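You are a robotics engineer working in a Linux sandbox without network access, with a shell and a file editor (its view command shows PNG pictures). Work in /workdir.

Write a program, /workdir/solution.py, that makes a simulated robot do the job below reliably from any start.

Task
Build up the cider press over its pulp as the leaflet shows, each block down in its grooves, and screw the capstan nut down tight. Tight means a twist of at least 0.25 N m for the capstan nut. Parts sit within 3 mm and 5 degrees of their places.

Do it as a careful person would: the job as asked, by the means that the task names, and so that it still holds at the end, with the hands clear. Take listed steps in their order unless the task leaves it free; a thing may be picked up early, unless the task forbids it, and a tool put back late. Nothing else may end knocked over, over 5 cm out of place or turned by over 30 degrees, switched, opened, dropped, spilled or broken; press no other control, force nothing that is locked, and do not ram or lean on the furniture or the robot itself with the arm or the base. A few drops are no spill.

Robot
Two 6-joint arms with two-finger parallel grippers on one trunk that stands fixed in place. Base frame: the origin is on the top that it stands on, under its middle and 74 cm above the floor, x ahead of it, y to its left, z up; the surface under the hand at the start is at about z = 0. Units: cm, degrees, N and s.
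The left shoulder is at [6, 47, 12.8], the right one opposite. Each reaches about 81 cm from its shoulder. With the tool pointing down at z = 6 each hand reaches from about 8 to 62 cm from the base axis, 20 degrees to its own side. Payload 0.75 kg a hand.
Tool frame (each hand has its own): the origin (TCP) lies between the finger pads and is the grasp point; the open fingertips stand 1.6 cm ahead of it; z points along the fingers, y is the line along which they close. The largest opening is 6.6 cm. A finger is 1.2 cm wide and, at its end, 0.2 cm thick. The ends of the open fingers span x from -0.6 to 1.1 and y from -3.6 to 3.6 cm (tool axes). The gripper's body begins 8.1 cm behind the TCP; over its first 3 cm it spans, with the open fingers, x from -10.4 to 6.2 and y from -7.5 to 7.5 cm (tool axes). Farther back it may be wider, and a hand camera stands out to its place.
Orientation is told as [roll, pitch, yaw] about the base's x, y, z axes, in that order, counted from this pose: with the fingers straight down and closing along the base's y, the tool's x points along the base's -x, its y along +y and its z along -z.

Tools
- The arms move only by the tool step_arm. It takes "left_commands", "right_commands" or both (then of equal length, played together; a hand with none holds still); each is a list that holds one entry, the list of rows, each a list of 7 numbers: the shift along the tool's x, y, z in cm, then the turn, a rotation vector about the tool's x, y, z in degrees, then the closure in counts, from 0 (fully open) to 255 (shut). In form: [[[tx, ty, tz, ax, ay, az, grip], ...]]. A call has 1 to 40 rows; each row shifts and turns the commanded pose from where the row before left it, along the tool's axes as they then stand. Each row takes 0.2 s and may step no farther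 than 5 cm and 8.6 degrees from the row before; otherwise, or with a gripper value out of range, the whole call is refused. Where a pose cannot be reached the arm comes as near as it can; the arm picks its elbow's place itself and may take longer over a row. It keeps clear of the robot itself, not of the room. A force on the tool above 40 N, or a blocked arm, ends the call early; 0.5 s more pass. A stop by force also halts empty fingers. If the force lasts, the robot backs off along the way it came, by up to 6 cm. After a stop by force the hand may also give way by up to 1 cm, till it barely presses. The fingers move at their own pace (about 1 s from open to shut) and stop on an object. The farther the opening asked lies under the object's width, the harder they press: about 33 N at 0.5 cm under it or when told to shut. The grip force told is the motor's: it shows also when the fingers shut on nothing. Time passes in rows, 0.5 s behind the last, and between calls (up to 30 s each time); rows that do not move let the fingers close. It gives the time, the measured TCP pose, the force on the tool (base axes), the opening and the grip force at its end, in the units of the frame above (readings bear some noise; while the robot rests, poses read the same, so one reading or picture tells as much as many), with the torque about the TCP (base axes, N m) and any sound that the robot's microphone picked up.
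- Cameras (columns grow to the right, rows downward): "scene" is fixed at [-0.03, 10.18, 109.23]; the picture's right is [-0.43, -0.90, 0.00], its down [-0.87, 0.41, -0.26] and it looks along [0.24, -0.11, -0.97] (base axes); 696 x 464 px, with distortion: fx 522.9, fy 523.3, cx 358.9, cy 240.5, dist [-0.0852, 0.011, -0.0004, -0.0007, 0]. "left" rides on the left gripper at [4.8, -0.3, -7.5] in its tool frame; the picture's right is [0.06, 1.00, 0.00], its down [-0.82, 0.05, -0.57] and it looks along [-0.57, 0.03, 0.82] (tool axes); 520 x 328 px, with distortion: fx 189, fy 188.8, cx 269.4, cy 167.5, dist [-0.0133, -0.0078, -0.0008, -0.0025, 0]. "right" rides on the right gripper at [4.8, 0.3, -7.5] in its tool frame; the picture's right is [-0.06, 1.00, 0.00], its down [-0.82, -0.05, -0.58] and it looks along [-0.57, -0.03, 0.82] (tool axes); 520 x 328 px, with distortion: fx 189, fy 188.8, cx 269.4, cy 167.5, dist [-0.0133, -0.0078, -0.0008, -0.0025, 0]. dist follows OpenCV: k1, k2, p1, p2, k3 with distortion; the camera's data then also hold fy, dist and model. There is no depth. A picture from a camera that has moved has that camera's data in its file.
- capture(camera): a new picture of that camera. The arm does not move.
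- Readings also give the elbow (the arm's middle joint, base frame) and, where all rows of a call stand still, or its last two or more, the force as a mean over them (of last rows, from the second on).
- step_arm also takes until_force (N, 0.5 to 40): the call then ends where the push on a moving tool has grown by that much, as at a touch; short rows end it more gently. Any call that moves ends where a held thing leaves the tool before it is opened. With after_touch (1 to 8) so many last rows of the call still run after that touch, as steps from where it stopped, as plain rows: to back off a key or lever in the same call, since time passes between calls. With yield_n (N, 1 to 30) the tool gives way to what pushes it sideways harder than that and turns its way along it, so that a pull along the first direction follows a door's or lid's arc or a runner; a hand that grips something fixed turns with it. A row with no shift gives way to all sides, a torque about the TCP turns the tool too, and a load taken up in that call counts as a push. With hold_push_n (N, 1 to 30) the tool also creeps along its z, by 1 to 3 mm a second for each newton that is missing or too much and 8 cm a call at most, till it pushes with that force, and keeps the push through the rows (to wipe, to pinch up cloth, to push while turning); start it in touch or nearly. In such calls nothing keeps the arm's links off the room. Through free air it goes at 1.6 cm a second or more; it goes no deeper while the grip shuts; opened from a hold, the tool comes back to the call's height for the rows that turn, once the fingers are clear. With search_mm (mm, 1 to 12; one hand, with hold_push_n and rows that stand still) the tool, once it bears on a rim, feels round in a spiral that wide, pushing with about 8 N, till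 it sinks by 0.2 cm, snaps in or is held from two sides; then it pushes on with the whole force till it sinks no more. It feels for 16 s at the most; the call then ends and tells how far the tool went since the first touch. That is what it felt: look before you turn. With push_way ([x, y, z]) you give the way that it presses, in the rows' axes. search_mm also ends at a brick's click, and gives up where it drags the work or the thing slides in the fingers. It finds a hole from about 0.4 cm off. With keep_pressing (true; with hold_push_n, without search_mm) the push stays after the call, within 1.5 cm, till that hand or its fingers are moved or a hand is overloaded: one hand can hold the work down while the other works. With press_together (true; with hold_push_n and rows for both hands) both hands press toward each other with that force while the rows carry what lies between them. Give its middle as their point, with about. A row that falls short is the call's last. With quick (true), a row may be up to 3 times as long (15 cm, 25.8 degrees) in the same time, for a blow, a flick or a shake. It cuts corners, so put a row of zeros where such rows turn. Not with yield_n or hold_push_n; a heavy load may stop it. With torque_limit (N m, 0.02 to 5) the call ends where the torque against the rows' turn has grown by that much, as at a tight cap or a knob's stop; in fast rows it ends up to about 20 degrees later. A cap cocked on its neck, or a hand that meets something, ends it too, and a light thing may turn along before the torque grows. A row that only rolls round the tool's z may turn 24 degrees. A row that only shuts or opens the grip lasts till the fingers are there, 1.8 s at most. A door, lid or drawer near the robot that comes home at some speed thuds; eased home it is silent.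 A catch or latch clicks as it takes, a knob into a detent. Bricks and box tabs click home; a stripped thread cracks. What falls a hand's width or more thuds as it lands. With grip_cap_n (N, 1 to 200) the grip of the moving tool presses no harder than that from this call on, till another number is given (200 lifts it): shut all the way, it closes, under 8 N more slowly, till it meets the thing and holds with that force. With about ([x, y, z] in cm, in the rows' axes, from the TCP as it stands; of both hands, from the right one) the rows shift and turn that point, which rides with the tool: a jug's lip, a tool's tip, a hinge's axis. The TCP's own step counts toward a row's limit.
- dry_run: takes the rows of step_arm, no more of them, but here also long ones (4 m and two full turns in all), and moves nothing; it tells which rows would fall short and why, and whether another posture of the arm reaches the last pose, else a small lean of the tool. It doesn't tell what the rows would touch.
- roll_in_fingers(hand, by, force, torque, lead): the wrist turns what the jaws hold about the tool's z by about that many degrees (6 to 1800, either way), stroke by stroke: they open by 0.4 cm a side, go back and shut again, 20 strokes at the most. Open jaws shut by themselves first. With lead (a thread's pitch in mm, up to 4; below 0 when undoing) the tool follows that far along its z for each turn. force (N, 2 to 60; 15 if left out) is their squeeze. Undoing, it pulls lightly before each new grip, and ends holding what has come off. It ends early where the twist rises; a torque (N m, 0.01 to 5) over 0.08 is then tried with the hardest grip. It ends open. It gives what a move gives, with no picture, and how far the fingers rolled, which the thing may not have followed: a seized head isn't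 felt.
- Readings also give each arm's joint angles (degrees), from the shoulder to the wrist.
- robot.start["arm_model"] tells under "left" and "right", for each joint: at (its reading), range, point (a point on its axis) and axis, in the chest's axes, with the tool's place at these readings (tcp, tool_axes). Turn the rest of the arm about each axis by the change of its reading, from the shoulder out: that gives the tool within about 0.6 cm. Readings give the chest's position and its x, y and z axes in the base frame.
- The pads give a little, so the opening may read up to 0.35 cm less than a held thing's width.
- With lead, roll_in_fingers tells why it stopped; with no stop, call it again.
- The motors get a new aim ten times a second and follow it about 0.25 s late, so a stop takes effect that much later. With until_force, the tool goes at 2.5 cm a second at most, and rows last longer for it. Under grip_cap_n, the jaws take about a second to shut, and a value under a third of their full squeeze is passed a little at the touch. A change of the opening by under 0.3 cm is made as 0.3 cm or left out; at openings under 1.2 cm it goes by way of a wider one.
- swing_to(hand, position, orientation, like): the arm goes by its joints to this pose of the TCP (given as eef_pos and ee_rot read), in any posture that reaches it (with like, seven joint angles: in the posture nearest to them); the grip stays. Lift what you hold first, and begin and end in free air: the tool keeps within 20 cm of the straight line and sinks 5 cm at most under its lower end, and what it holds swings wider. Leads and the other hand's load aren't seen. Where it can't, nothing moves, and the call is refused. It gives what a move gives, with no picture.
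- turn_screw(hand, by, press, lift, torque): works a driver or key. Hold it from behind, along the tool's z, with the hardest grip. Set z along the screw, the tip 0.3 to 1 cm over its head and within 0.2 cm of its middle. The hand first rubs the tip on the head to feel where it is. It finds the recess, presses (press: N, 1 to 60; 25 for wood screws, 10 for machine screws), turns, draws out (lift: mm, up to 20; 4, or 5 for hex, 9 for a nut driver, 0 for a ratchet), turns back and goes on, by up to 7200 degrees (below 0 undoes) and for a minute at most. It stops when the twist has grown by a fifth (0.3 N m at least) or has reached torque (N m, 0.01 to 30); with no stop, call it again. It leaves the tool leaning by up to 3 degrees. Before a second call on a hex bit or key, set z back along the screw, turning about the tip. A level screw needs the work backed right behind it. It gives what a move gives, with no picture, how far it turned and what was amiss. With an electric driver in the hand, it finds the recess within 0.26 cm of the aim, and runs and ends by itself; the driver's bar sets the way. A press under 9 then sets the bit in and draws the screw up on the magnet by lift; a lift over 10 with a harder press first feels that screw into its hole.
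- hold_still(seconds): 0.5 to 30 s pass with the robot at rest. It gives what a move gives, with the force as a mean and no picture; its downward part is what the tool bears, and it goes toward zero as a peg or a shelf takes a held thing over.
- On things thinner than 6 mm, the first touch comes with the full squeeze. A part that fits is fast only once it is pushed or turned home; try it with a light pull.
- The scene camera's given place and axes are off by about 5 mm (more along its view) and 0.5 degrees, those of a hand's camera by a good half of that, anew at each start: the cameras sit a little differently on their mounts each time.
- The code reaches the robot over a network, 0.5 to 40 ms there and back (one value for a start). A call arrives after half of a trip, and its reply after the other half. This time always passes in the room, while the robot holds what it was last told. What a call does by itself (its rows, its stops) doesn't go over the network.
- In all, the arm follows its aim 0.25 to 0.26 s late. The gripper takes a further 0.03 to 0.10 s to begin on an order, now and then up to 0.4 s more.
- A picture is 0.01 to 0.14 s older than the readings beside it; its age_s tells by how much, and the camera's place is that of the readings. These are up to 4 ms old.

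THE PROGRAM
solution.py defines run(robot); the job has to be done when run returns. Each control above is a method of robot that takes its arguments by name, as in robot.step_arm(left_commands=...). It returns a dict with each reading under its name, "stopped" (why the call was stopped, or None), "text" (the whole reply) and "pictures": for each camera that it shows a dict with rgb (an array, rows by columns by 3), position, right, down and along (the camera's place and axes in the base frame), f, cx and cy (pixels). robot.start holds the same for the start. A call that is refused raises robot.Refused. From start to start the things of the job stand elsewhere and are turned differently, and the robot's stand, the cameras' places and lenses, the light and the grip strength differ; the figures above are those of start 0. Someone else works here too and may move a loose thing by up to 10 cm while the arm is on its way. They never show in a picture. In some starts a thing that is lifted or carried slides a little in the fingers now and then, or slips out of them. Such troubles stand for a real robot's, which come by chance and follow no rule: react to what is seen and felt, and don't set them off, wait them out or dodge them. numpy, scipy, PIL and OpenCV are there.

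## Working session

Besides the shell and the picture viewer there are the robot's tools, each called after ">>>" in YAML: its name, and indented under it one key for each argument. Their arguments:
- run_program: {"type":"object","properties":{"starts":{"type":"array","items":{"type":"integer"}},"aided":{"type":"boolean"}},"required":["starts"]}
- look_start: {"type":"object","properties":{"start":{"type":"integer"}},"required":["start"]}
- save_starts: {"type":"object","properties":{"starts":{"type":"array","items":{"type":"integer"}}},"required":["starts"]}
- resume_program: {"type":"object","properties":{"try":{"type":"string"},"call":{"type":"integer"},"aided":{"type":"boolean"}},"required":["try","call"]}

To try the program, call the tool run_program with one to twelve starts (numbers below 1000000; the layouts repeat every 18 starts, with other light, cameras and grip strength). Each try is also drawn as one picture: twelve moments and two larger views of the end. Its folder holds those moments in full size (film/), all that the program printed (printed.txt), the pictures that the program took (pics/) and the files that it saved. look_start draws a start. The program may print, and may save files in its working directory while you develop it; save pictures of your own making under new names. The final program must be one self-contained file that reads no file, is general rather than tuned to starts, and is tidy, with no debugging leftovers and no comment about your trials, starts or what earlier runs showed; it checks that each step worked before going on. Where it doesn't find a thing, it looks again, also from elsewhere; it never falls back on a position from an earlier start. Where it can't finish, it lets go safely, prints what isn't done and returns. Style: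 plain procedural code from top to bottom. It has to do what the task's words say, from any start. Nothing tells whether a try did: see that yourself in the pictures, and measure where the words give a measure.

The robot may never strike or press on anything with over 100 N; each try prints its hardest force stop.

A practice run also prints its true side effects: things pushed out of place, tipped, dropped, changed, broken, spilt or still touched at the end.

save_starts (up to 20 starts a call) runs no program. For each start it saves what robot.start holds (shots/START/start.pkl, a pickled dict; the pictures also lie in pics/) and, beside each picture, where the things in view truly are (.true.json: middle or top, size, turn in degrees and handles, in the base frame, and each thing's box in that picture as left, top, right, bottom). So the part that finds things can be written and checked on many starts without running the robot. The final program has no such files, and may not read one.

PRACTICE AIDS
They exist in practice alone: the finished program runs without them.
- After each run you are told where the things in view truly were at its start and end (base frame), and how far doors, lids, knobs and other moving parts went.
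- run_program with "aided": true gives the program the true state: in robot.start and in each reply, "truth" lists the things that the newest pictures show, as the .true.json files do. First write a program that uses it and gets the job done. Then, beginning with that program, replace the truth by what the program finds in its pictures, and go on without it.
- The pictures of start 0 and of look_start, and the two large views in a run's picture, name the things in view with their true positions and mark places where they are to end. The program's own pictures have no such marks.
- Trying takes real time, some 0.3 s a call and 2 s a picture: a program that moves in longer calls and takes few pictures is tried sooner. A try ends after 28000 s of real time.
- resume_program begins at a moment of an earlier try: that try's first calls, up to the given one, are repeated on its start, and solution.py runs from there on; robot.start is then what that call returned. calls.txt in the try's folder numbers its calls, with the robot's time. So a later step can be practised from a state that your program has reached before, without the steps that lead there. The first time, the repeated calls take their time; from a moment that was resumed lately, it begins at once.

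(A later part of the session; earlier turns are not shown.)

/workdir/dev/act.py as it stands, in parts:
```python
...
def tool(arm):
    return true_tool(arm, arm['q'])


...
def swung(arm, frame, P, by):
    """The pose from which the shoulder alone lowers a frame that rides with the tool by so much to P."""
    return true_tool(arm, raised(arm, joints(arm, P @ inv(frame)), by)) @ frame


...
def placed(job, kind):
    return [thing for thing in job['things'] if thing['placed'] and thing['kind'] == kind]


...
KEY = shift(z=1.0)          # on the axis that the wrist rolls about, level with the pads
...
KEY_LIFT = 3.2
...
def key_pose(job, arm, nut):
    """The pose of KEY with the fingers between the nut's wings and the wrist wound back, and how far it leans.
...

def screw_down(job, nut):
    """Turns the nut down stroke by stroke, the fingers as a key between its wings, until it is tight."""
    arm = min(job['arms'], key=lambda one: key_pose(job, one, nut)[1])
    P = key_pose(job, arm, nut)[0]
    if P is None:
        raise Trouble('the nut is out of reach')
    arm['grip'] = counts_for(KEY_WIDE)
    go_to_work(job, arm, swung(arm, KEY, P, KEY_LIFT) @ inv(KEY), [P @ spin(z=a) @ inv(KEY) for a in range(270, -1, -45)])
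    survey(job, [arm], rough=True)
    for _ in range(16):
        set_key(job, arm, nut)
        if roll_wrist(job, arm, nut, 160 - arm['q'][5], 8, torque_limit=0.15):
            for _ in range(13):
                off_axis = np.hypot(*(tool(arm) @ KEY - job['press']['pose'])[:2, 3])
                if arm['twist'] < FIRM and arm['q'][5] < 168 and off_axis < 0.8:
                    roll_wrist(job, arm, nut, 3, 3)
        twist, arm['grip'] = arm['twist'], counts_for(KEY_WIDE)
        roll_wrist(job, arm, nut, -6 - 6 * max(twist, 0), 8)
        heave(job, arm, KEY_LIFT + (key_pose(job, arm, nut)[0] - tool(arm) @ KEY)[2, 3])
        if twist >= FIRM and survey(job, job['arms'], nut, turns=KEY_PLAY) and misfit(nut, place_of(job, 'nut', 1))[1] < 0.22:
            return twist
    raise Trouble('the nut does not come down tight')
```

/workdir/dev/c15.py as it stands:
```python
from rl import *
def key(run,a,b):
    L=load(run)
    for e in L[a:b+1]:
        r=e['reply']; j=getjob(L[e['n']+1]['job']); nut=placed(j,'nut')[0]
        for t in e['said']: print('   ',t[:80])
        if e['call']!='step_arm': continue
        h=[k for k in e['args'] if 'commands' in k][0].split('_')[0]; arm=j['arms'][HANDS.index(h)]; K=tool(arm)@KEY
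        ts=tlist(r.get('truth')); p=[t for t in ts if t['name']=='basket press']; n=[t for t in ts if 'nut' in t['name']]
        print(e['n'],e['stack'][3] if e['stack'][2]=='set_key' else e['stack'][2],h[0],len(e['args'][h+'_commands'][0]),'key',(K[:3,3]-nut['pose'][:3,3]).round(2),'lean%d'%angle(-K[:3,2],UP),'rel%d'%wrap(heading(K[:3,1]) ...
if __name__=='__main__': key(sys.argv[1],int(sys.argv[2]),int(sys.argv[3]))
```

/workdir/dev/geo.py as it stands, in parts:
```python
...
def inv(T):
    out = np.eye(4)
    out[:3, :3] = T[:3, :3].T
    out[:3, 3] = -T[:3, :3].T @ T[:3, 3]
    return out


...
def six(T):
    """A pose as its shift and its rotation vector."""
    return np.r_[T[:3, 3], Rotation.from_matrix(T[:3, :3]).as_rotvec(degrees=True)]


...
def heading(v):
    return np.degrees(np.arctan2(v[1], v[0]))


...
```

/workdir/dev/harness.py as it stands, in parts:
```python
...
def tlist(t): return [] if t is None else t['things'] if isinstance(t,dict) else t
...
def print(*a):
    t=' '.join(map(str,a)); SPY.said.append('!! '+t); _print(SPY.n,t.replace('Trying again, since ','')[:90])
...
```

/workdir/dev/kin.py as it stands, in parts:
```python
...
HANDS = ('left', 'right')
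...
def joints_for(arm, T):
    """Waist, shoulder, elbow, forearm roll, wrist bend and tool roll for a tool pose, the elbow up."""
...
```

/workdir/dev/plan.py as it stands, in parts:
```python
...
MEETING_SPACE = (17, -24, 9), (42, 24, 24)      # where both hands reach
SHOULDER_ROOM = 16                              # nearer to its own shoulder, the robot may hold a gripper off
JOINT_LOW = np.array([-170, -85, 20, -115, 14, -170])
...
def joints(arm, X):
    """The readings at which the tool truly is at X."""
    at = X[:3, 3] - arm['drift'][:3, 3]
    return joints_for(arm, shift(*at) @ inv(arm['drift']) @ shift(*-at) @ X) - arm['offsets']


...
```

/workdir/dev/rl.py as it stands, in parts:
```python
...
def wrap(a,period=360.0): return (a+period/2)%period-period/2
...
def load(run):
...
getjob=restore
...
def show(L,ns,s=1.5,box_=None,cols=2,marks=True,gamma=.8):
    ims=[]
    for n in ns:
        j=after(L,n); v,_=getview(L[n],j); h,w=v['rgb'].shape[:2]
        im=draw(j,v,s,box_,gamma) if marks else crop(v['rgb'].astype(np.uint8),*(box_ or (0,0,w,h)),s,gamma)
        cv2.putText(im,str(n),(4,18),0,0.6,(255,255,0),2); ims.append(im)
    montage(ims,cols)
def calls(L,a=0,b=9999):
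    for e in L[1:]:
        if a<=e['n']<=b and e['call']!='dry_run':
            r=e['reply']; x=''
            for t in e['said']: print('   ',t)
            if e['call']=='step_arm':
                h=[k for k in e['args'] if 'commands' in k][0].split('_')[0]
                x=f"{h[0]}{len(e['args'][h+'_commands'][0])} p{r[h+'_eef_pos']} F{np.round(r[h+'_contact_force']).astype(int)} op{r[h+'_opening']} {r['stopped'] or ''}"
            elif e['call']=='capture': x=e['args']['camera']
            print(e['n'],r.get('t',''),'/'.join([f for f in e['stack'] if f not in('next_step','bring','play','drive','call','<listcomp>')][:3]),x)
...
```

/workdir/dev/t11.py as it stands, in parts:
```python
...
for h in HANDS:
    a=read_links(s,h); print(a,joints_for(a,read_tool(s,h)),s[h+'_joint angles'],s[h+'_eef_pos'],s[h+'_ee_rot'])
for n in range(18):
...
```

```bash
cd /workdir/dev; export OPENBLAS_NUM_THREADS=1; python3 c15.py 032:260 530 612 | cut -c1-200
```

```text
530 set_grip l 1 key [-0.01 -0.05  1.98] lean10 rel0 q5 -108 op 3.94 gf 0.0 tw-0.01 P ([32.8, 0.5], -90.0, 0) N (22.3, -79.0) 
531 roll_wrist l 34 key [-0.22 -0.15  1.94] lean10 rel0 q5 159 op 3.94 gf 0.0 tw-0.02 P ([32.8, 0.5], -90.0, 0) N (22.2, 4.0) 
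532 roll_wrist l 1 key [-0.15 -0.21  1.67] lean10 rel4 q5 153 op 4.25 gf 0.4 tw-0.06 P ([32.8, 0.5], -90.0, 0) N (22.2, 4.0) 
533 heave l 9 key [-0.35  0.19  5.09] lean14 rel4 q5 153 op 4.25 gf 0.1 tw0.01 P ([32.8, 0.5], -90.0, 0) N (22.2, 4.0) 
534 drive l 35 key [-0.23  0.23  4.91] lean14 rel0 q5 -111 op 4.25 gf 0.0 tw-0.00 P ([32.8, 0.5], -90.0, 0) N (22.2, 4.0) 
537 line_up l 2 key [-0.24  0.33  5.15] lean15 rel0 q5 -107 op 4.25 gf 0.1 tw-0.00 P ([32.8, 0.5], -90.0, 0) N (22.2, 4.0) 
538 line_up l 2 key [-0.24  0.45  4.91] lean14 rel0 q5 -107 op 4.25 gf 0.0 tw-0.02 P ([32.8, 0.5], -90.0, 0) N (22.2, 4.0) 
539 heave l 10 key [ 0.18 -0.3   2.37] lean11 rel0 q5 -107 op 4.25 gf 0.1 tw-0.01 P ([32.8, 0.5], -90.0, 0) N (22.2, 13.0) 
540 heave l 3 key [ 0.24 -0.39  2.16] lean11 rel0 q5 -107 op 4.37 gf 3.6 tw-0.05 P ([32.8, 0.5], -90.0, 0) N (22.2, 14.0) 
541 heave l 8 key [ 0.05 -0.23  5.46] lean15 rel0 q5 -107 op 4.25 gf 0.1 tw-0.04 P ([32.8, 0.5], -90.0, 0) N (22.2, 17.0) 
542 drive l 2 key [-0.16  0.24  5.34] lean15 rel0 q5 -107 op 4.25 gf 0.0 tw0.04 P ([32.8, 0.5], -90.0, 0) N (22.2, 17.0) 
545 line_up l 4 key [-0.18  0.28  5.26] lean15 rel1 q5 -119 op 4.25 gf 0.1 tw-0.05 P ([32.8, 0.5], -90.0, 0) N (22.2, 17.0) 
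546 line_up l 2 key [-0.23  0.48  5.03] lean14 rel0 q5 -119 op 4.25 gf 0.1 tw0.03 P ([32.8, 0.5], -90.0, 0) N (22.2, 17.0) 
547 heave l 10 key [ 0.24 -0.28  2.44] lean11 rel0 q5 -119 op 4.25 gf 0.7 tw-0.01 P ([32.8, 0.5], -90.0, 0) N (22.2, 23.0) 
548 heave l 3 key [ 0.28 -0.63  2.29] lean11 rel0 q5 -119 op 4.31 gf 1.1 tw-0.07 P ([32.8, 0.5], -90.0, 0) N (22.2, 31.0) 
549 heave l 8 key [ 0.07 -0.4   5.47] lean15 rel0 q5 -119 op 4.25 gf 0.1 tw0.05 P ([32.8, 0.5], -90.0, 0) N (22.2, 32.0) 
550 drive l 2 key [-0.02  0.39  5.33] lean15 rel1 q5 -119 op 4.25 gf 0.0 tw-0.00 P ([32.8, 0.5], -90.0, 0) N (22.2, 32.0) 
553 line_up l 5 key [-0.38  0.56  5.15] lean14 rel0 q5 -135 op 4.25 gf 0.0 tw0.02 P ([32.8, 0.5], -90.0, 0) N (22.2, 32.0) 
554 heave l 10 key [ 0.15 -0.29  2.33] lean12 rel0 q5 -135 op 4.25 gf 0.1 tw-0.02 P ([32.8, 0.5], -90.0, 0) N (22.2, 40.0) 
555 heave l 3 key [ 0.32 -0.43  2.07] lean11 rel0 q5 -135 op 4.31 gf 1.3 tw-0.03 P ([32.8, 0.5], -90.0, 0) N (22.2, 46.0) 
556 heave l 8 key [ 0.11 -0.22  5.14] lean15 rel0 q5 -135 op 4.25 gf 0.0 tw-0.02 P ([32.8, 0.5], -90.0, 0) N (22.2, 50.0) 
557 drive l 2 key [-0.19  0.3   5.2 ] lean15 rel0 q5 -135 op 4.25 gf 0.1 tw0.04 P ([32.8, 0.5], -90.0, 0) N (22.2, 50.0) 
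560 line_up l 5 key [-0.26  0.53  5.52] lean15 rel0 q5 -153 op 4.25 gf 0.1 tw0.03 P ([32.8, 0.5], -90.0, 0) N (22.2, 50.0) 
561 line_up l 2 key [-0.37  0.41  5.06] lean14 rel0 q5 -153 op 4.25 gf 0.1 tw0.05 P ([32.8, 0.5], -90.0, 0) N (22.2, 50.0) 
562 line_up l 2 key [-0.22  0.46  5.06] lean13 rel0 q5 -153 op 4.25 gf 0.0 tw-0.01 P ([32.8, 0.5], -90.0, 0) N (22.2, 50.0) 
563 heave l 10 key [ 0.26 -0.25  3.13] lean12 rel0 q5 -153 op 4.25 gf 0.0 tw-0.03 P ([32.8, 0.5], -90.0, 0) N (22.2, 51.0) 
564 heave l 3 key [ 0.39 -0.44  3.16] lean12 rel0 q5 -153 op 4.25 gf 0.1 tw-0.03 P ([32.8, 0.5], -90.0, 0) N (22.2, 55.0) 
565 heave l 6 key [ 0.39 -0.37  5.52] lean14 rel0 q5 -153 op 4.25 gf 0.1 tw-0.05 P ([32.8, 0.5], -90.0, 0) N (22.2, 55.0) 
    !! Trying again, since the fingers do not go between the nut's wings.
566 take_post l 31 key [ 4.95 10.05  4.89] lean42 rel-29 q5 83 op 6.54 gf 0.1 tw-0.02 P ([32.8, 0.5], -90.0, 0) N (22.2, 55.0) 
568 take_post r 3 key [  5.4  -10.12   4.04] lean41 rel18 q5 -77 op 6.6 gf 0.0 tw0.02 P ([32.8, 0.5], -90.0, 0) N (22.2, 55.0) 
    -> 0.02/0.13
572 go_to_work r 3 key [  7.62 -15.11   6.96] lean42 rel14 q5 -79 op 6.6 gf 0.0 tw-0.07 P ([32.8, 0.5], -90.0, 0) N (22.2, 55.0) 
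574 go_to_work l 31 key [-0.29  0.24  5.17] lean15 rel0 q5 -156 op 4.25 gf 0.0 tw-0.02 P ([32.8, 0.5], -90.0, 0) N (22.2, 55.0) 
576 drive l 2 key [-0.13  0.39  5.3 ] lean15 rel0 q5 -157 op 4.25 gf 0.1 tw-0.02 P ([32.8, 0.5], -90.0, 0) N (22.2, 55.0) 
579 line_up l 2 key [-0.27  0.48  5.08] lean13 rel0 q5 -157 op 4.25 gf 0.2 tw0.03 P ([32.8, 0.5], -90.0, 0) N (22.2, 55.0) 
580 heave l 10 key [ 0.18 -0.28  3.04] lean11 rel0 q5 -157 op 4.25 gf 0.1 tw0.00 P ([32.8, 0.5], -90.0, 0) N (22.2, 56.0) 
581 heave l 3 key [ 0.38 -0.56  3.13] lean12 rel0 q5 -157 op 4.28 gf 0.0 tw-0.02 P ([32.8, 0.5], -90.0, 0) N (22.2, 60.0) 
582 heave l 6 key [ 0.24 -0.35  6.14] lean15 rel0 q5 -157 op 4.25 gf 0.0 tw0.06 P ([32.8, 0.5], -90.0, 0) N (22.2, 61.0) 
583 drive l 2 key [-0.14  0.31  5.35] lean15 rel0 q5 -157 op 4.25 gf 0.0 tw-0.05 P ([32.8, 0.5], -90.0, 0) N (22.2, 61.0) 
586 line_up l 3 key [-0.26  0.27  5.31] lean15 rel0 q5 -163 op 4.25 gf 0.1 tw-0.01 P ([32.8, 0.5], -90.0, 0) N (22.2, 61.0) 
587 line_up l 2 key [-0.33  0.4   5.04] lean14 rel0 q5 -163 op 4.25 gf 0.1 tw-0.00 P ([32.8, 0.5], -90.0, 0) N (22.2, 61.0) 
588 line_up l 2 key [-0.2   0.49  5.09] lean13 rel0 q5 -163 op 4.25 gf 0.0 tw-0.02 P ([32.8, 0.5], -90.0, 0) N (22.2, 61.0) 
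589 line_up l 2 key [-0.37  0.36  5.1 ] lean13 rel0 q5 -163 op 4.25 gf 0.0 tw0.06 P ([32.8, 0.5], -90.0, 0) N (22.2, 61.0) 
590 line_up l 2 key [-0.28  0.38  5.17] lean12 rel0 q5 -163 op 4.25 gf 0.0 tw0.00 P ([32.8, 0.5], -90.0, 0) N (22.2, 61.0) 
591 line_up l 2 key [-0.26  0.31  5.43] lean15 rel0 q5 -163 op 4.25 gf 0.1 tw-0.02 P ([32.8, 0.5], -90.0, 0) N (22.2, 61.0) 
    !! Trying again, since the left hand is held back.
592 take_post l 31 key [4.32 8.61 6.92] lean32 rel-39 q5 74 op 6.54 gf 0.0 tw0.03 P ([32.8, 0.5], -90.0, 0) N (22.2, 61.0) 
594 take_post r 3 key [ 5.16 -9.91  4.31] lean41 rel9 q5 -77 op 6.6 gf 0.0 tw0.01 P ([32.8, 0.5], -90.0, 0) N (22.2, 61.0) 
    -> 0.01/0.15
598 go_to_work r 6 key [ -1.05 -16.88   7.41] lean42 rel-21 q5 -56 op 6.6 gf 0.1 tw-0.02 P ([32.8, 0.5], -90.0, 0) N (22.2, 61.0) 
600 go_to_work l 31 key [-0.32  0.43  5.09] lean15 rel0 q5 -163 op 4.25 gf 0.1 tw-0.02 P ([32.8, 0.5], -90.0, 0) N (22.2, 61.0) 
602 drive l 2 key [-0.13  0.38  5.16] lean14 rel0 q5 -163 op 4.25 gf 0.1 tw0.03 P ([32.8, 0.5], -90.0, 0) N (22.2, 61.0) 
605 line_up l 2 key [-0.2   0.44  5.12] lean13 rel0 q5 -163 op 4.25 gf 0.0 tw0.02 P ([32.8, 0.5], -90.0, 0) N (22.2, 61.0) 
606 line_up l 2 key [-0.23  0.48  5.17] lean13 rel0 q5 -163 op 4.25 gf 0.1 tw-0.00 P ([32.8, 0.5], -90.0, 0) N (22.2, 61.0) 
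607 line_up l 2 key [-0.2   0.41  5.11] lean12 rel0 q5 -163 op 4.25 gf 0.0 tw0.00 P ([32.8, 0.5], -90.0, 0) N (22.2, 61.0) 
608 line_up l 2 key [-0.14  0.33  5.39] lean15 rel0 q5 -163 op 4.25 gf 0.0 tw-0.01 P ([32.8, 0.5], -90.0, 0) N (22.2, 61.0) 
    !! Trying again, since the left hand is held back.
609 take_post l 24 key [-6.56  9.38  5.3 ] lean43 rel19 q5 -8 op 6.54 gf 0.0 tw0.07 P ([32.8, 0.5], -90.0, 0) N (22.2, 61.0) 
611 take_post r 3 key [-0.53 -9.74  5.66] lean31 rel-20 q5 -39 op 6.6 gf 0.1 tw-0.01 P ([32.8, 0.5], -90.0, 0) N (22.2, 61.0) 
```

```bash
cd /workdir/dev; export OPENBLAS_NUM_THREADS=1; cat > c31.py <<'E'
from rl import *
L=load(sys.argv[1])
for e in L[int(sys.argv[2]):int(sys.argv[3])+1]:
    if e['call']!='step_arm': continue
    r=e['reply']; j=getjob(L[e['n']+1]['job']); nut=placed(j,'nut')[0]
    h=[k for k in e['args'] if 'commands' in k][0].split('_')[0]; arm=j['arms'][HANDS.index(h)]; K=tool(arm)@KEY
    P=key_pose(j,arm,nut)[0]; S=swung(arm,KEY,P,KEY_LIFT)
    qa=joints_for(arm,arm['aim'])
    ts=tlist(r.get('truth')); n=[t for t in ts if 'nut' in t['name']]
    print(e['n'],(e['stack'][3] if e['stack'][2]=='set_key' else e['stack'][2])[:7],h[0],len(e['args'][h+'_commands'][0]),'q',arm['q'].round(1),'aim-q',(qa-arm['q']).round(1),'sag',arm['sag'].round(1)[:3],'toS',(joints(arm,S@inv(KEY))-arm['q']).round(1)[:5],'nut%d/%s'%(wrap(heading(nut['pose'][:3,0]),90),n and round(wrap(n[0]['yaw'],90))),np.round(r[h+'_contact_force']).astype(int))
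print(arm['offsets'].round(1),six(arm['drift']).round(2))
E
python3 c31.py 032:260 520 591 | cut -c1-220
```

```text
520 heave l 11 q [-59.4  41.7  28.   -0.1  94.7 153.9] aim-q [-0.3 -2.1  1.6  0.2 -1.2  0.2] sag [-0.3 -0.5  0.7] toS [ 0.3 -1.5  2.3 -0.5 -1.9] nut7/5 [ 1 -2 -6]
521 drive l 35 q [ -59.2   40.7   29.2   -0.7   93.2 -110.6] aim-q [-0.  -2.   2.2  0.3 -1.4  0.2] sag [-0.2 -0.8  1.1] toS [ 0.1 -0.6  1.1  0.1 -0.4] nut7/5 [ 12 -20  10]
524 line_up l 2 q [ -59.2   40.6   28.8   -0.    94.5 -108.6] aim-q [-0.2 -0.6  1.5  0.3 -1.1  0.7] sag [-0.2 -0.7  1.3] toS [ 0.   0.7 -0.4 -0.4  0. ] nut5/5 [ -8  14 -11]
525 line_up l 2 q [ -59.3   41.5   28.5   -0.4   93.9 -108.4] aim-q [-0.1 -0.3  1.6  0.2 -1.1  0.6] sag [-0.2 -0.9  1.4] toS [ 0.2 -0.2 -0.  -0.   0.6] nut5/5 [-1  3  1]
526 line_up l 2 q [ -59.3   41.5   28.     0.    95.1 -108.3] aim-q [-0.2 -0.9  1.9  0.5 -1.3  0.2] sag [-0.2 -0.9  1.4] toS [ 0.2 -0.2  0.5 -0.4 -0.5] nut5/5 [-6 11 -8]
527 heave l 9 q [ -59.4   44.9   27.     0.2   95.1 -108.4] aim-q [-0.1 -0.4  2.3  0.1 -1.3  0.4] sag [-0.2 -0.9  1.4] toS [ 0.2 -3.6  1.4 -0.6 -0.6] nut5/5 [1 0 3]
528 heave l 3 q [ -59.3   45.7   26.3    0.2   95.3 -108.3] aim-q [-0.2 -0.4  2.1  0.3 -1.5  0.1] sag [-0.2 -0.9  1.4] toS [ 0.2 -4.4  2.1 -0.6 -0.8] nut5/11 [ 3 -3  6]
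529 line_up l 2 q [ -59.4   45.8   25.5    0.2   96.7 -108.4] aim-q [-0.1 -1.   2.2 -0.1 -1.4  0.2] sag [-0.2 -0.9  1.4] toS [ 0.2 -4.5  2.9 -0.6 -2.2] nut5/11 [-4  6 -5]
530 set_gri l 1 q [ -59.4   45.7   25.6    0.1   96.6 -108.4] aim-q [-0.1 -0.9  2.1  0.  -1.3  0.2] sag [-0.2 -0.9  1.4] toS [ 0.2 -4.5  2.9 -0.5 -2.1] nut5/11 [-1  2 -2]
531 roll_wr l 34 q [-59.6  45.9  25.3   0.1  96.9 159.2] aim-q [ 0.1 -1.1  2.4  0.1 -1.6  1. ] sag [-0.2 -0.9  1.4] toS [ 0.4 -4.6  3.1 -0.5 -2.4] nut8/4 [ -8  15 -10]
532 roll_wr l 1 q [-59.5  45.9  25.9  -0.1  96.3 154. ] aim-q [-0.  -1.1  1.8  0.3 -1.   0.3] sag [-0.2 -0.9  1.4] toS [ 0.3 -4.6  2.5 -0.3 -1.8] nut8/4 [ 0 -2 -1]
533 heave l 9 q [-59.5  43.1  24.4  -0.   96.8 153.8] aim-q [-0.1 -2.2  2.9  0.2 -1.7  0.5] sag [-0.2 -0.9  1.4] toS [ 0.3 -1.9  4.  -0.4 -2.3] nut8/4 [ 2 -2 -3]
534 drive l 35 q [ -59.2   41.9   27.1   -0.4   94.6 -111. ] aim-q [ 0.  -2.4  3.1  0.1 -1.6  0.4] sag [-0.1 -1.2  1.4] toS [ 0.  -0.6  1.3  0.  -0.1] nut8/4 [ 14 -23  12]
537 line_up l 2 q [ -59.1   41.6   27.4   -0.5   94.5 -108. ] aim-q [ 0.1 -2.3  3.   0.1 -1.7  0.9] sag [-0.1 -1.3  1.4] toS [ 0.1 -0.2  1.1 -0.1 -0.1] nut5/4 [ 14 -23  11]
538 line_up l 2 q [ -59.1   42.3   26.4   -0.4   95.8 -107.6] aim-q [-0.1 -0.8  2.5  0.3 -1.5  0.6] sag [-0.1 -1.4  1.4] toS [ 0.  -1.   2.2 -0.2 -1.4] nut5/4 [-11  19 -12]
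539 heave l 10 q [ -59.1   45.7   25.2   -0.4   95.9 -107.6] aim-q [-0.1 -0.7  2.6  0.3 -1.5  0.4] sag [-0.1 -1.4  1.4] toS [ 0.1 -4.4  3.4 -0.2 -1.5] nut5/13 [-9 16 -8]
540 heave l 3 q [ -59.1   46.6   24.1   -0.4   96.6 -107.5] aim-q [-0.1 -0.6  2.5  0.3 -2.1  0.5] sag [-0.1 -1.4  1.4] toS [ 0.1 -5.2  4.5 -0.2 -2.2] nut5/14 [-3  5  4]
541 heave l 8 q [ -59.2   45.    20.8   -0.3   97.8 -107.7] aim-q [ 0.  -3.3  4.7  0.2 -2.7  0.7] sag [-0.1 -1.4  1.4] toS [ 0.2 -3.6  7.8 -0.3 -3.5] nut5/17 [ 14 -22  11]
542 drive l 2 q [ -59.1   41.9   26.5   -0.4   94.8 -107.8] aim-q [ 0.1 -2.9  4.  -0.1 -2.2  0.6] sag [-0.1 -1.4  1.4] toS [ 0.1 -0.6  2.1 -0.2 -0.5] nut5/17 [ 14 -24  12]
545 line_up l 4 q [ -59.1   41.2   27.8   -0.7   94.  -119.8] aim-q [-0.1 -2.2  2.7  0.2 -1.4  0.5] sag [-0.1 -1.4  1.4] toS [-0.   0.   0.8  0.2  0.3] nut17/17 [  7 -11   3]
546 line_up l 2 q [ -59.1   42.1   26.5   -0.6   95.8 -119.4] aim-q [-0.1 -1.   2.7  0.3 -1.7  0.7] sag [-0.1 -1.4  1.4] toS [-0.1 -0.9  2.1  0.1 -1.4] nut17/17 [-9 14 -9]
547 heave l 10 q [ -59.    45.6   25.2   -0.7   96.  -119.3] aim-q [-0.1 -0.7  2.8  0.3 -1.6  0.5] sag [-0.1 -1.4  1.4] toS [-0.1 -4.4  3.5  0.1 -1.6] nut17/23 [-4  8 -1]
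548 heave l 3 q [ -59.2   46.8   23.3   -0.6   96.7 -119.2] aim-q [ 0.1 -1.   3.3  0.2 -2.1  0.5] sag [-0.1 -1.4  1.4] toS [ 0.1 -5.6  5.4  0.1 -2.3] nut17/31 [ 4 -7 10]
549 heave l 8 q [ -59.3   44.8   21.    -0.6   97.4 -119.3] aim-q [-0.  -2.8  3.7  0.3 -2.1  0.7] sag [-0.1 -1.4  1.4] toS [ 0.2 -3.6  7.7  0.  -3. ] nut17/32 [ 2 -5 -3]
550 drive l 2 q [ -59.    41.1   27.8   -0.4   94.  -119.8] aim-q [-0.1 -2.1  2.7  0.2 -1.4  0.6] sag [-0.2 -1.4  1.4] toS [-0.1  0.1  0.8 -0.1  0.3] nut17/32 [ 14 -23  12]
553 line_up l 5 q [ -59.1   41.1   28.2   -0.6   94.6 -135.3] aim-q [-0.3 -1.2  2.5  0.1 -1.3  0.4] sag [-0.2 -1.3  1.4] toS [ 0.   0.1  0.6  0.1 -0.4] nut32/32 [-3  6 -5]
554 heave l 10 q [ -59.1   45.    26.7   -0.5   94.8 -135.3] aim-q [-0.1 -0.8  2.9  0.1 -1.6  0.6] sag [-0.2 -1.3  1.4] toS [ 0.  -3.8  2.1 -0.  -0.6] nut32/40 [-4  9 -2]
555 heave l 3 q [ -59.1   45.8   25.7   -0.2   95.2 -135.3] aim-q [-0.1 -0.5  2.4  0.  -1.8  0.7] sag [-0.2 -1.3  1.4] toS [ 0.1 -4.6  3.1 -0.3 -1. ] nut32/-44 [-10  17  -6]
556 heave l 8 q [ -59.2   43.9   23.5   -0.2   96.  -135.3] aim-q [-0.1 -3.   3.7  0.2 -2.2  0.6] sag [-0.2 -1.3  1.4] toS [ 0.2 -2.7  5.4 -0.3 -1.8] nut32/-40 [ 0 -2 -5]
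557 drive l 2 q [ -59.1   41.5   27.5   -0.5   94.3 -135.3] aim-q [ 0.  -2.5  3.2  0.  -1.8  0.5] sag [-0.1 -1.4  1.4] toS [ 0.  -0.3  1.4 -0.  -0.1] nut32/-40 [ 13 -22  12]
560 line_up l 5 q [ -59.    41.3   27.3   -0.4   94.9 -153.3] aim-q [-0.2 -2.2  3.3  0.2 -2.1  0.5] sag [-0.2 -1.4  1.4] toS [-0.   0.   1.5 -0.1 -0.7] nut-39/-40 [  7 -10   4]
561 line_up l 2 q [ -59.1   42.2   26.4   -0.7   95.8 -153.1] aim-q [-0.1 -0.7  2.2  0.2 -1.4  0.6] sag [-0.1 -1.4  1.4] toS [-0.  -0.9  2.3  0.3 -1.5] nut-39/-40 [-11  18 -12]
562 line_up l 2 q [ -59.1   42.8   25.4   -0.3   96.5 -153.2] aim-q [-0.2 -0.8  2.4  0.4 -1.5  0.7] sag [-0.1 -1.4  1.4] toS [-0.  -1.5  3.3 -0.1 -2.2] nut-39/-40 [-12  19 -12]
563 heave l 10 q [ -59.1   46.1   23.2   -0.2   97.1 -153.1] aim-q [-0.1 -0.5  3.7  0.1 -2.   0.6] sag [-0.1 -1.4  1.4] toS [ 0.  -4.8  5.6 -0.2 -2.9] nut-39/-39 [-10  18  -2]
564 heave l 3 q [ -59.1   47.3   21.    -0.2   98.2 -153.1] aim-q [-0.2 -1.   3.6  0.3 -2.4  0.7] sag [-0.1 -1.4  1.4] toS [-0.  -6.   7.8 -0.2 -3.9] nut-39/-35 [-9 16 -5]
565 heave l 6 q [ -59.    46.7   17.6   -0.2   99.4 -153. ] aim-q [-0.2 -3.3  4.8  0.3 -2.6  0.6] sag [-0.1 -1.4  1.4] toS [-0.1 -5.4 11.2 -0.2 -5.1] nut-39/-35 [  6 -10   3]
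566 take_po l 31 q [-31.6  29.6  56.8 -42.1  85.9  83.8] aim-q [-0.1 -1.2  0.9  0.3 -0.4  1.3] sag [-0.2 -1.   1. ] toS [-27.4  11.7 -28.1  41.7   8.4] nut-39/-35 [ 17 -11   5]
568 take_po r 3 q [ 32.   32.5  53.2  41.8  88.9 -77.9] aim-q [ 0.3  0.4  0.2 -0.1 -0.5  0.2] sag [ 0.2 -0.4 -0.1] toS [ 27.2   8.3 -23.3 -41.4   3.9] nut-38/-35 [-1 -1  3]
572 go_to_w r 3 q [ 24.9  32.7  47.6  43.4  97.7 -79.5] aim-q [ 0.4  0.5 -0.8 -0.1  0.  -0.1] sag [ 0.3 -0.4 -0.2] toS [ 34.1   8.2 -17.9 -42.5  -4.9] nut-35/-35 [-16  -6  -8]
574 go_to_w l 31 q [ -59.5   41.7   27.2    0.1   94.9 -157. ] aim-q [-0.1 -0.8  2.5  0.4 -1.9  0.2] sag [-0.1 -1.3  1.4] toS [ 0.2 -0.7  2.  -0.2 -0.6] nut-34/-35 [-10  17  -9]
576 drive l 2 q [ -59.    41.7   27.    -0.3   94.8 -157.7] aim-q [ 0.1 -2.8  4.1 -0.2 -2.4  0.6] sag [-0.1 -1.4  1.4] toS [ 0.  -0.7  2.2 -0.3 -0.9] nut-35/-35 [ 14 -24  12]
579 line_up l 2 q [ -59.    42.8   25.3   -0.5   96.6 -157.4] aim-q [-0.1 -1.1  3.1  0.  -2.   0.9] sag [-0.1 -1.4  1.4] toS [-0.1 -1.5  3.4  0.1 -2.4] nut-35/-35 [-11  19 -12]
580 heave l 10 q [ -59.    46.5   22.5   -0.5   97.7 -157.3] aim-q [-0.1 -0.8  4.2  0.2 -2.4  0.6] sag [-0.1 -1.4  1.4] toS [-0.1 -5.2  6.2  0.1 -3.4] nut-35/-34 [-11  16  -3]
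581 heave l 3 q [ -58.9   47.9   19.7   -0.5   98.7 -157.2] aim-q [-0.1 -1.3  4.1  0.2 -2.5  0.6] sag [-0.1 -1.4  1.4] toS [-0.1 -6.7  9.   0.1 -4.5] nut-35/-30 [-2  4  3]
582 heave l 6 q [ -59.    47.5   14.8   -0.5  101.1 -157.3] aim-q [-0.1 -3.5  6.4  0.1 -3.7  0.7] sag [-0.1 -1.4  1.4] toS [-0.1 -6.2 13.9  0.1 -6.8] nut-35/-29 [-6 10 -9]
583 drive l 2 q [ -59.    41.9   26.5   -0.3   94.9 -157.2] aim-q [-0.3 -2.8  4.   0.3 -2.3  0.2] sag [-0.1 -1.4  1.4] toS [-0.  -0.6  2.2 -0.1 -0.6] nut-35/-29 [ 14 -23  13]
586 line_up l 3 q [ -59.2   41.3   27.6   -0.2   94.2 -163.2] aim-q [-0.2 -2.5  3.3  0.  -1.8  0.5] sag [-0.1 -1.4  1.4] toS [ 0.1 -0.3  1.5 -0.1 -0.1] nut-29/-29 [ 15 -23  12]
587 line_up l 2 q [ -59.2   42.3   26.3   -0.2   95.8 -163.2] aim-q [-0.1 -1.   2.7  0.4 -1.6  0.7] sag [-0.1 -1.4  1.4] toS [ 0.1 -1.2  2.8 -0.1 -1.7] nut-29/-29 [-11  18 -12]
588 line_up l 2 q [ -59.1   43.    24.9    0.1   96.9 -163.2] aim-q [-0.1 -1.   2.9  0.1 -1.7  0.7] sag [-0.1 -1.4  1.4] toS [ 0.  -1.9  4.3 -0.4 -2.9] nut-29/-29 [-11  19 -12]
589 line_up l 2 q [ -59.2   44.1   22.9   -0.4   98.4 -163.2] aim-q [-0.1 -1.3  3.4  0.  -2.   0.7] sag [-0.1 -1.4  1.4] toS [ 0.1 -3.   6.2  0.  -4.4] nut-29/-29 [-8 13 -7]
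590 line_up l 2 q [ -59.1   45.8   19.4   -0.2  100.9 -163.1] aim-q [-0.1 -2.   4.9  0.4 -3.   0.6] sag [-0.1 -1.4  1.4] toS [ 0.  -4.8  9.7 -0.1 -6.8] nut-29/-29 [-12  19 -11]
591 line_up l 2 q [ -59.2   41.2   27.6   -0.2   94.2 -163.1] aim-q [-0.  -2.4  3.3  0.  -1.8  0.7] sag [-0.1 -1.4  1.4] toS [ 0.1 -0.2  1.5 -0.1 -0.1] nut-29/-29 [ 12 -19  11]
[ 0.5  0.5 -0.3  0.   1.2 -1.1] [-0.65 -0.57  0.27  0.03 -0.1  -0.09]
```

```bash
cd /workdir/dev; export OPENBLAS_NUM_THREADS=1; python3 -c "
from rl import *
L=load('032:260')
show(L,[535,536,558,559],s=2.2,box_=(110,20,430,260),cols=2)
"
```

```text
(no output)
```

View /workdir/v/a.png

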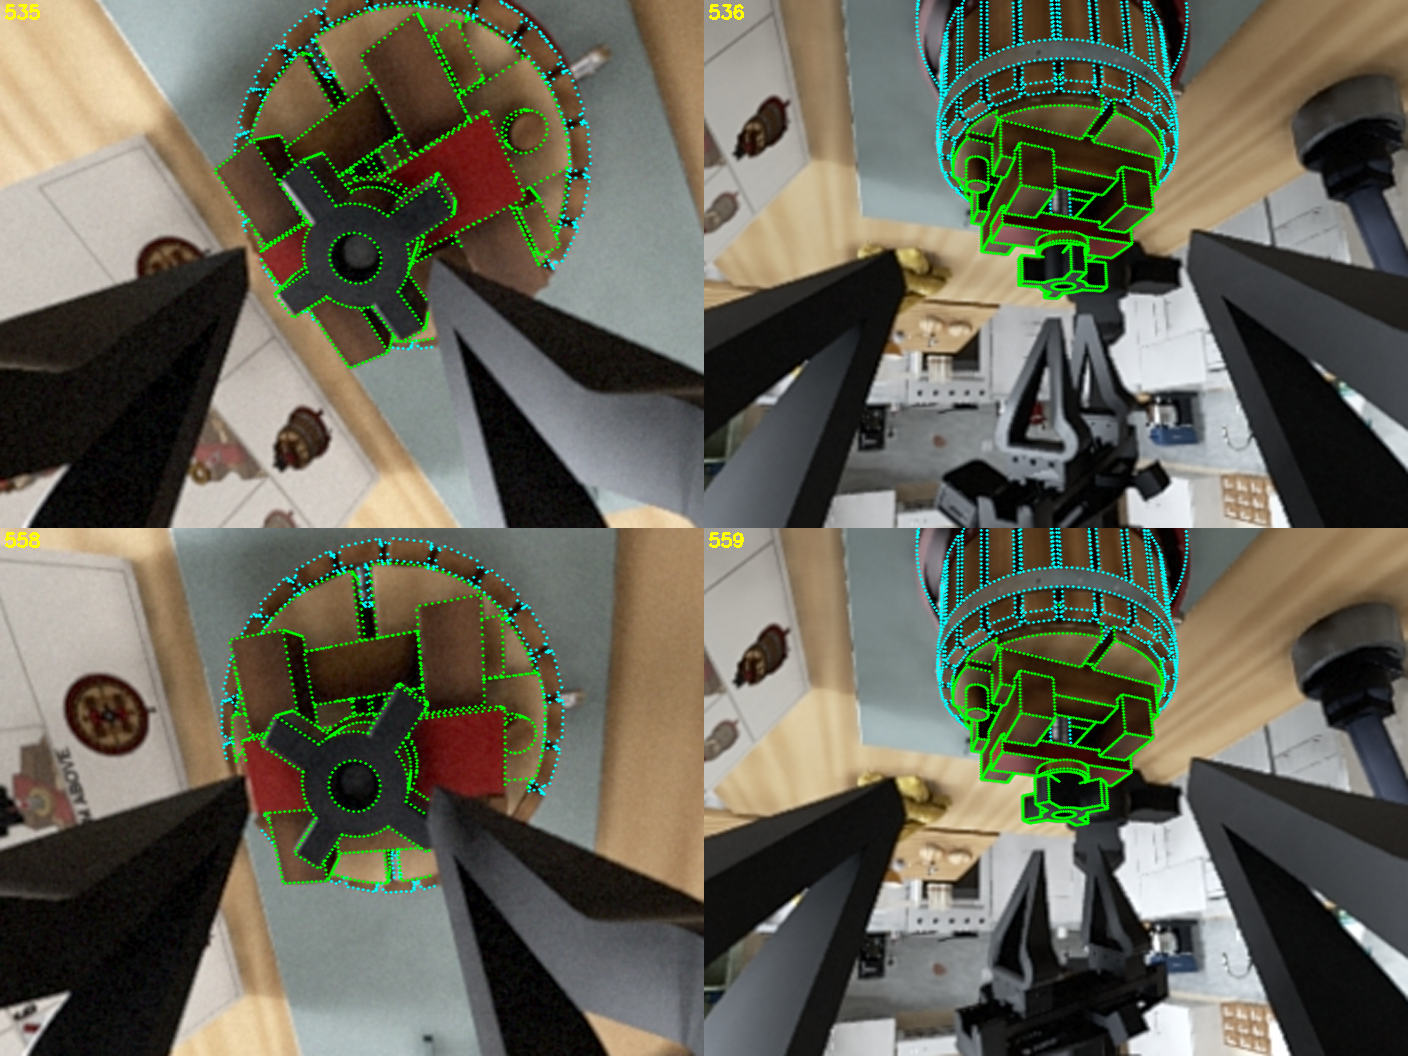

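```bash
cd /workdir/dev; export OPENBLAS_NUM_THREADS=1; cat > c32.py <<'E'
from rl import *
import pickle
out={}
for d in sorted(glob.glob('/workdir/runs/032_start*')):
    L=load(os.path.basename(d)); rows=[]
    for e in L[1:-1]:
        if e['call']!='step_arm' or not L[e['n']+1]['job']: continue
        r=e['reply']; h=[k for k in e['args'] if 'commands' in k][0].split('_')[0]
        if r['stopped']: continue
        arm=L[e['n']+1]['job']['arms'][HANDS.index(h)]
        rows.append(dict(n=e['n'],h=h,q=arm['q'],qa=joints_for(arm,arm['aim']),aim=arm['aim'],read=arm['read'],qr=np.array(r[h+'_joint angles']),sag=arm['sag'],stack=e['stack'],op=arm['opening'],load=arm['load'] is not None,arm={k:arm[k] for k in('shoulder','upper','fore','hand')}))
    out[os.path.basename(d)]=rows
pickle.dump(out,open('lag.pkl','wb'))
for k,rows in out.items():
    for h in HANDS:
        R=[r for r in rows if r['h']==h]; s=''
        for lo,hi in((0,33),(33,45),(45,70),(70,160)):
            x=np.array([(r['qa']-r['q'])[[1,2,4]] for r in R if lo<r['q'][2]<=hi])
            s+=' | %3d %s'%(len(x),np.median(x,axis=0).round(1) if len(x) else '')
        print(k[9:],h[0],s)
E
python3 c32.py; python3 - <<'E'
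import pickle,numpy as np
np.set_printoptions(suppress=True,precision=2,linewidth=200)
o=pickle.load(open('/workdir/dev/lag.pkl','rb'))
for r in o['032_start260']:
    if r['h']=='left' and (r['n']<70 and r['n']%3==0 or 536<r['n']<543 or 585<r['n']<592): print(r['n'],r['q'],r['qr'],(r['aim']-r['read'])[:3,3])
E
```

```text
232 l  |  77 [-0.2  0.7 -0.8] |   5 [-0.   0.2 -0.5] |  30 [-0.4  0.  -0.3] |  21 [ 0.3  0.3 -0.1]
232 r  |   1 [ 0.4 -1.   0.2] |  18 [-0.4 -0.5  0.1] |  50 [-0.4 -0.3 -0. ] |  37 [-0.1 -0.   0.1]
234 l  |  71 [-0.2  0.1 -0.1] |  13 [-0.7 -0.1 -0. ] |  14 [-0.6 -0.  -0.1] |  20 [-0.2  0.1  0.3]
234 r  |  39 [-1.3  1.4 -0.9] |  19 [-0.4  0.2 -0.1] |  42 [-0.9  0.3 -0.2] |  51 [-0.3  0.2 -0.1]
235 l  |   8 [-0.5  0.5 -0.3] |   7 [-0.5 -0.2 -0.3] |  20 [ 0.  -0.2 -0.3] |  66 [-0.5 -0.2  0.2]
235 r  |   4 [ 0.8 -1.  -0.4] |  11 [ 1.  -0.7 -0.4] |  14 [ 0.7 -0.3 -0.8] |  47 [-0.4  0.5 -0.7]
238 l  |  72 [ 0.1 -0.  -0.2] |  15 [-0.8 -0.  -0.1] |  69 [-0.5 -0.1 -0.1] |  19 [0.3 0.  0.2]
238 r  |  21 [-0.7  1.  -0.5] |  32 [-0.8  0.3 -0.3] |  47 [-0.9  0.4 -0.2] |  42 [ 0.2  0.4 -0.2]
240 l  |  63 [ 0.3 -0.8  0.1] |  10 [ 0.4 -0.8  0.2] |  31 [-0.5 -0.1 -0.2] |  21 [0.2 0.  0. ]
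240 r  |  16 [-0.2  0.4 -0.4] |  27 [-0.9  0.4 -0.4] |  27 [-0.4  0.1 -0.2] |  32 [-0.1  0.2 -0.1]
241 l  |  82 [ 0.2  0.1 -0.3] |  10 [-0.4 -0.5  0.1] |  23 [-0.4 -0.1 -0.1] |  25 [-0.3  0.  -0. ]
241 r  |   4 [-0.2  0.6 -0.4] |  36 [-0.8  0.5 -0.3] |  36 [-0.6  0.2 -0.2] |  33 [-0.1  0.1  0.2]
245 l  |  64 [-0.1 -0.1  0.1] |   8 [ 0.3 -0.3 -0. ] |  32 [-0.5 -0.2 -0.1] |  26 [-0.  -0.2  0.2]
245 r  |   5 [ 0.6 -1.   0.6] |  28 [-0.4 -0.1 -0.2] |  49 [-0.3 -0.2 -0.1] |  33 [-0.2  0.   0. ]
247 l  |  75 [-0.1  0.3 -0.2] |  24 [-0.6 -0.1 -0. ] |  15 [-0.5 -0.  -0.1] |  21 [-0.3 -0.   0.2]
247 r  |   2 [-0.4  0.7 -0.4] |  34 [-0.9  0.5 -0.4] |  28 [-0.6  0.3 -0.2] |  42 [ 0.1  0.1 -0.2]
248 l  | 139 [-0.9  2.1 -1.3] |   8 [-0.  -0.3 -0.1] |  50 [-0.3 -0.  -0.2] |  25 [-0.1 -0.  -0.2]
248 r  |   7 [-0.7  0.2 -0.3] |  25 [-0.6  0.1 -0.3] |  37 [-0.6  0.  -0. ] |  40 [-0.4  0.2 -0.1]
250 l  |  76 [ 0.  -0.4  0.1] |  13 [-0.5 -0.1 -0.1] |  23 [-0.5 -0.3  0.1] |  24 [-0.1 -0.1 -0.1]
250 r  |   1 [ 1.3 -2.1  1.1] |  33 [-0.4 -0.1 -0.2] |  42 [-0.2 -0.2 -0.1] |  31 [ 0.1  0.1 -0.1]
260 l  | 147 [-1.2  3.  -1.8] |  10 [-0.5 -0.4 -0.2] |  36 [-0.4 -0.2 -0. ] |  20 [-0.2  0.2  0. ]
260 r  |   2 [ 0.4 -0.6  0. ] |  26 [-0.5  0.1 -0.3] |  45 [-0.6  0.2 -0.3] |  42 [ 0.1  0.3 -0.3]
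268 l  |  82 [-1.4  1.5 -1. ] |  14 [-0.9  0.7 -0.4] |  23 [-0.6  0.1 -0.2] |  27 [-0.2  0.2 -0. ]
268 r  |  19 [-0.5  0.6 -0.7] |  15 [-0.7  0.2 -0.3] |  29 [-0.5  0.1 -0.4] |  48 [ 0.2  0.1 -0.1]
12 [-38.37  41.88  69.3    4.45  72.57  41.39] [ 38.3  30.7   0.   80.4  -4.4  72.7 -41.4] [-0.    0.32 -0.54]
21 [-68.07  39.88  45.43   7.55  88.67 113.16] [  68.1   28.6    0.    56.7   -7.6   88.6 -113.2] [-0.01  0.02  0.48]
27 [-68.23  41.39  45.71   7.77  88.68 113.34] [  68.2   30.1    0.    57.1   -7.8   88.5 -113.4] [ 0.1  -0.05 -0.38]
30 [-68.22  41.44  45.57   7.81  88.86 113.36] [  68.2   30.1    0.    57.    -7.9   88.7 -113.4] [-0.03 -0.02  0.47]
57 [-49.49  14.25 116.26 -22.83  62.2  -43.23] [ 49.4   3.1   0.  127.5  22.9  62.3  43.1] [-0.31  0.22 -0.4 ]
60 [-49.42   8.78 112.94 -21.56  70.65 -46.09] [ 49.4  -2.4   0.  124.1  21.6  70.8  46. ] [ 0.23 -0.22  0.46]
69 [ -44.67   42.18   47.04  -28.15   74.36 -113.87] [ 44.7  31.    0.   58.2  28.2  74.4 113.8] [-0.04 -0.01  0.46]
537 [ -59.1    41.56   27.44   -0.53   94.49 -107.97] [ 59.1  30.4   0.   38.6   0.6  94.5 107.9] [-0.15  0.44  0.53]
538 [ -59.08   42.34   26.39   -0.4    95.77 -107.62] [ 59.1  31.2   0.   37.6   0.4  95.8 107.5] [-0.05  0.05 -0.49]
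539 [ -59.12   45.75   25.17   -0.38   95.88 -107.58] [ 59.1  34.6   0.   36.1   0.5  96.  107.5] [-0.02  0.08 -0.76]
540 [ -59.11   46.57   24.06   -0.41   96.58 -107.55] [ 59.1  35.5   0.   35.    0.5  96.7 107.5] [ 0.07 -0.13 -0.66]
541 [ -59.23   44.97   20.76   -0.3    97.84 -107.73] [ 59.2  33.9   0.   31.8   0.4  98.  107.7] [-0.24  0.53  0.71]
542 [ -59.13   41.94   26.45   -0.39   94.85 -107.77] [ 59.1  30.7   0.   37.6   0.5  94.8 107.7] [-0.24  0.55  0.56]
586 [ -59.18   41.35   27.62   -0.22   94.16 -163.21] [ 59.1  30.2   0.   38.7   0.3  94.2 163.1] [-0.41  0.4   0.57]
587 [ -59.17   42.27   26.33   -0.24   95.79 -163.21] [ 59.1  31.1   0.   37.5   0.3  95.7 163.1] [ 0.    0.13 -0.52]
588 [ -59.15   43.     24.86    0.12   96.94 -163.2 ] [ 59.1  31.7   0.   36.1  -0.1  96.9 163.1] [-0.1   0.05 -0.55]
589 [ -59.18   44.06   22.88   -0.36   98.42 -163.17] [ 59.1  32.9   0.   34.    0.4  98.5 163.1] [-0.1   0.07 -0.54]
590 [ -59.14   45.84   19.4    -0.23  100.91 -163.07] [ 59.1  34.5   0.   30.8   0.3 100.8 163.1] [-0.03  0.14 -0.58]
591 [ -59.17   41.22   27.62   -0.19   94.16 -163.12] [ 59.1  30.    0.   38.7   0.2  94.2 163.1] [-0.27  0.45  0.45]
```

```bash
cd /workdir/dev; export OPENBLAS_NUM_THREADS=1; python3 - <<'E'
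import pickle,numpy as np,cv2
from kin import *
o=pickle.load(open('/workdir/dev/lag.pkl','rb'))
H,W=170,1400
ims=[]
for k,h in [('260','left'),('248','left'),('268','left'),('234','right'),('240','left'),('232','left')]:
    R=[r for r in o['032_start'+k] if r['h']==h]
    im=np.full((H,W,3),255,np.uint8); cv2.line(im,(0,H//2),(W,H//2),(180,180,180))
    for y in(-.3,.3): cv2.line(im,(0,int(H/2-y*120)),(W,int(H/2-y*120)),(225,225,225))
    for i,r in enumerate(R):
        a=r['arm']; sp=lambda q:np.sqrt(a['upper']**2+a['fore']**2+2*a['upper']*a['fore']*np.cos(np.radians(q[2])))
        d=sp(r['qa'])-sp(r['q']); x=int(5+i*(W-10)/len(R))
        col=(0,0,255) if 'roll_wrist' in r['stack'] else (255,0,0) if 'screw_down' in r['stack'] else (0,140,0)
        cv2.circle(im,(x,int(H/2-d*120)),2,col,-1); cv2.circle(im,(x,int(H-r['q'][2])),1,(120,120,120),-1)
        if i%15==0: cv2.putText(im,str(r['n']),(x,H-3),0,.35,(0,0,0))
    cv2.putText(im,k+h,(4,14),0,.5,(0,0,0)); ims.append(im)
cv2.imwrite('/workdir/v/a.png',np.vstack(ims))
E
```

```text
(no output)
```

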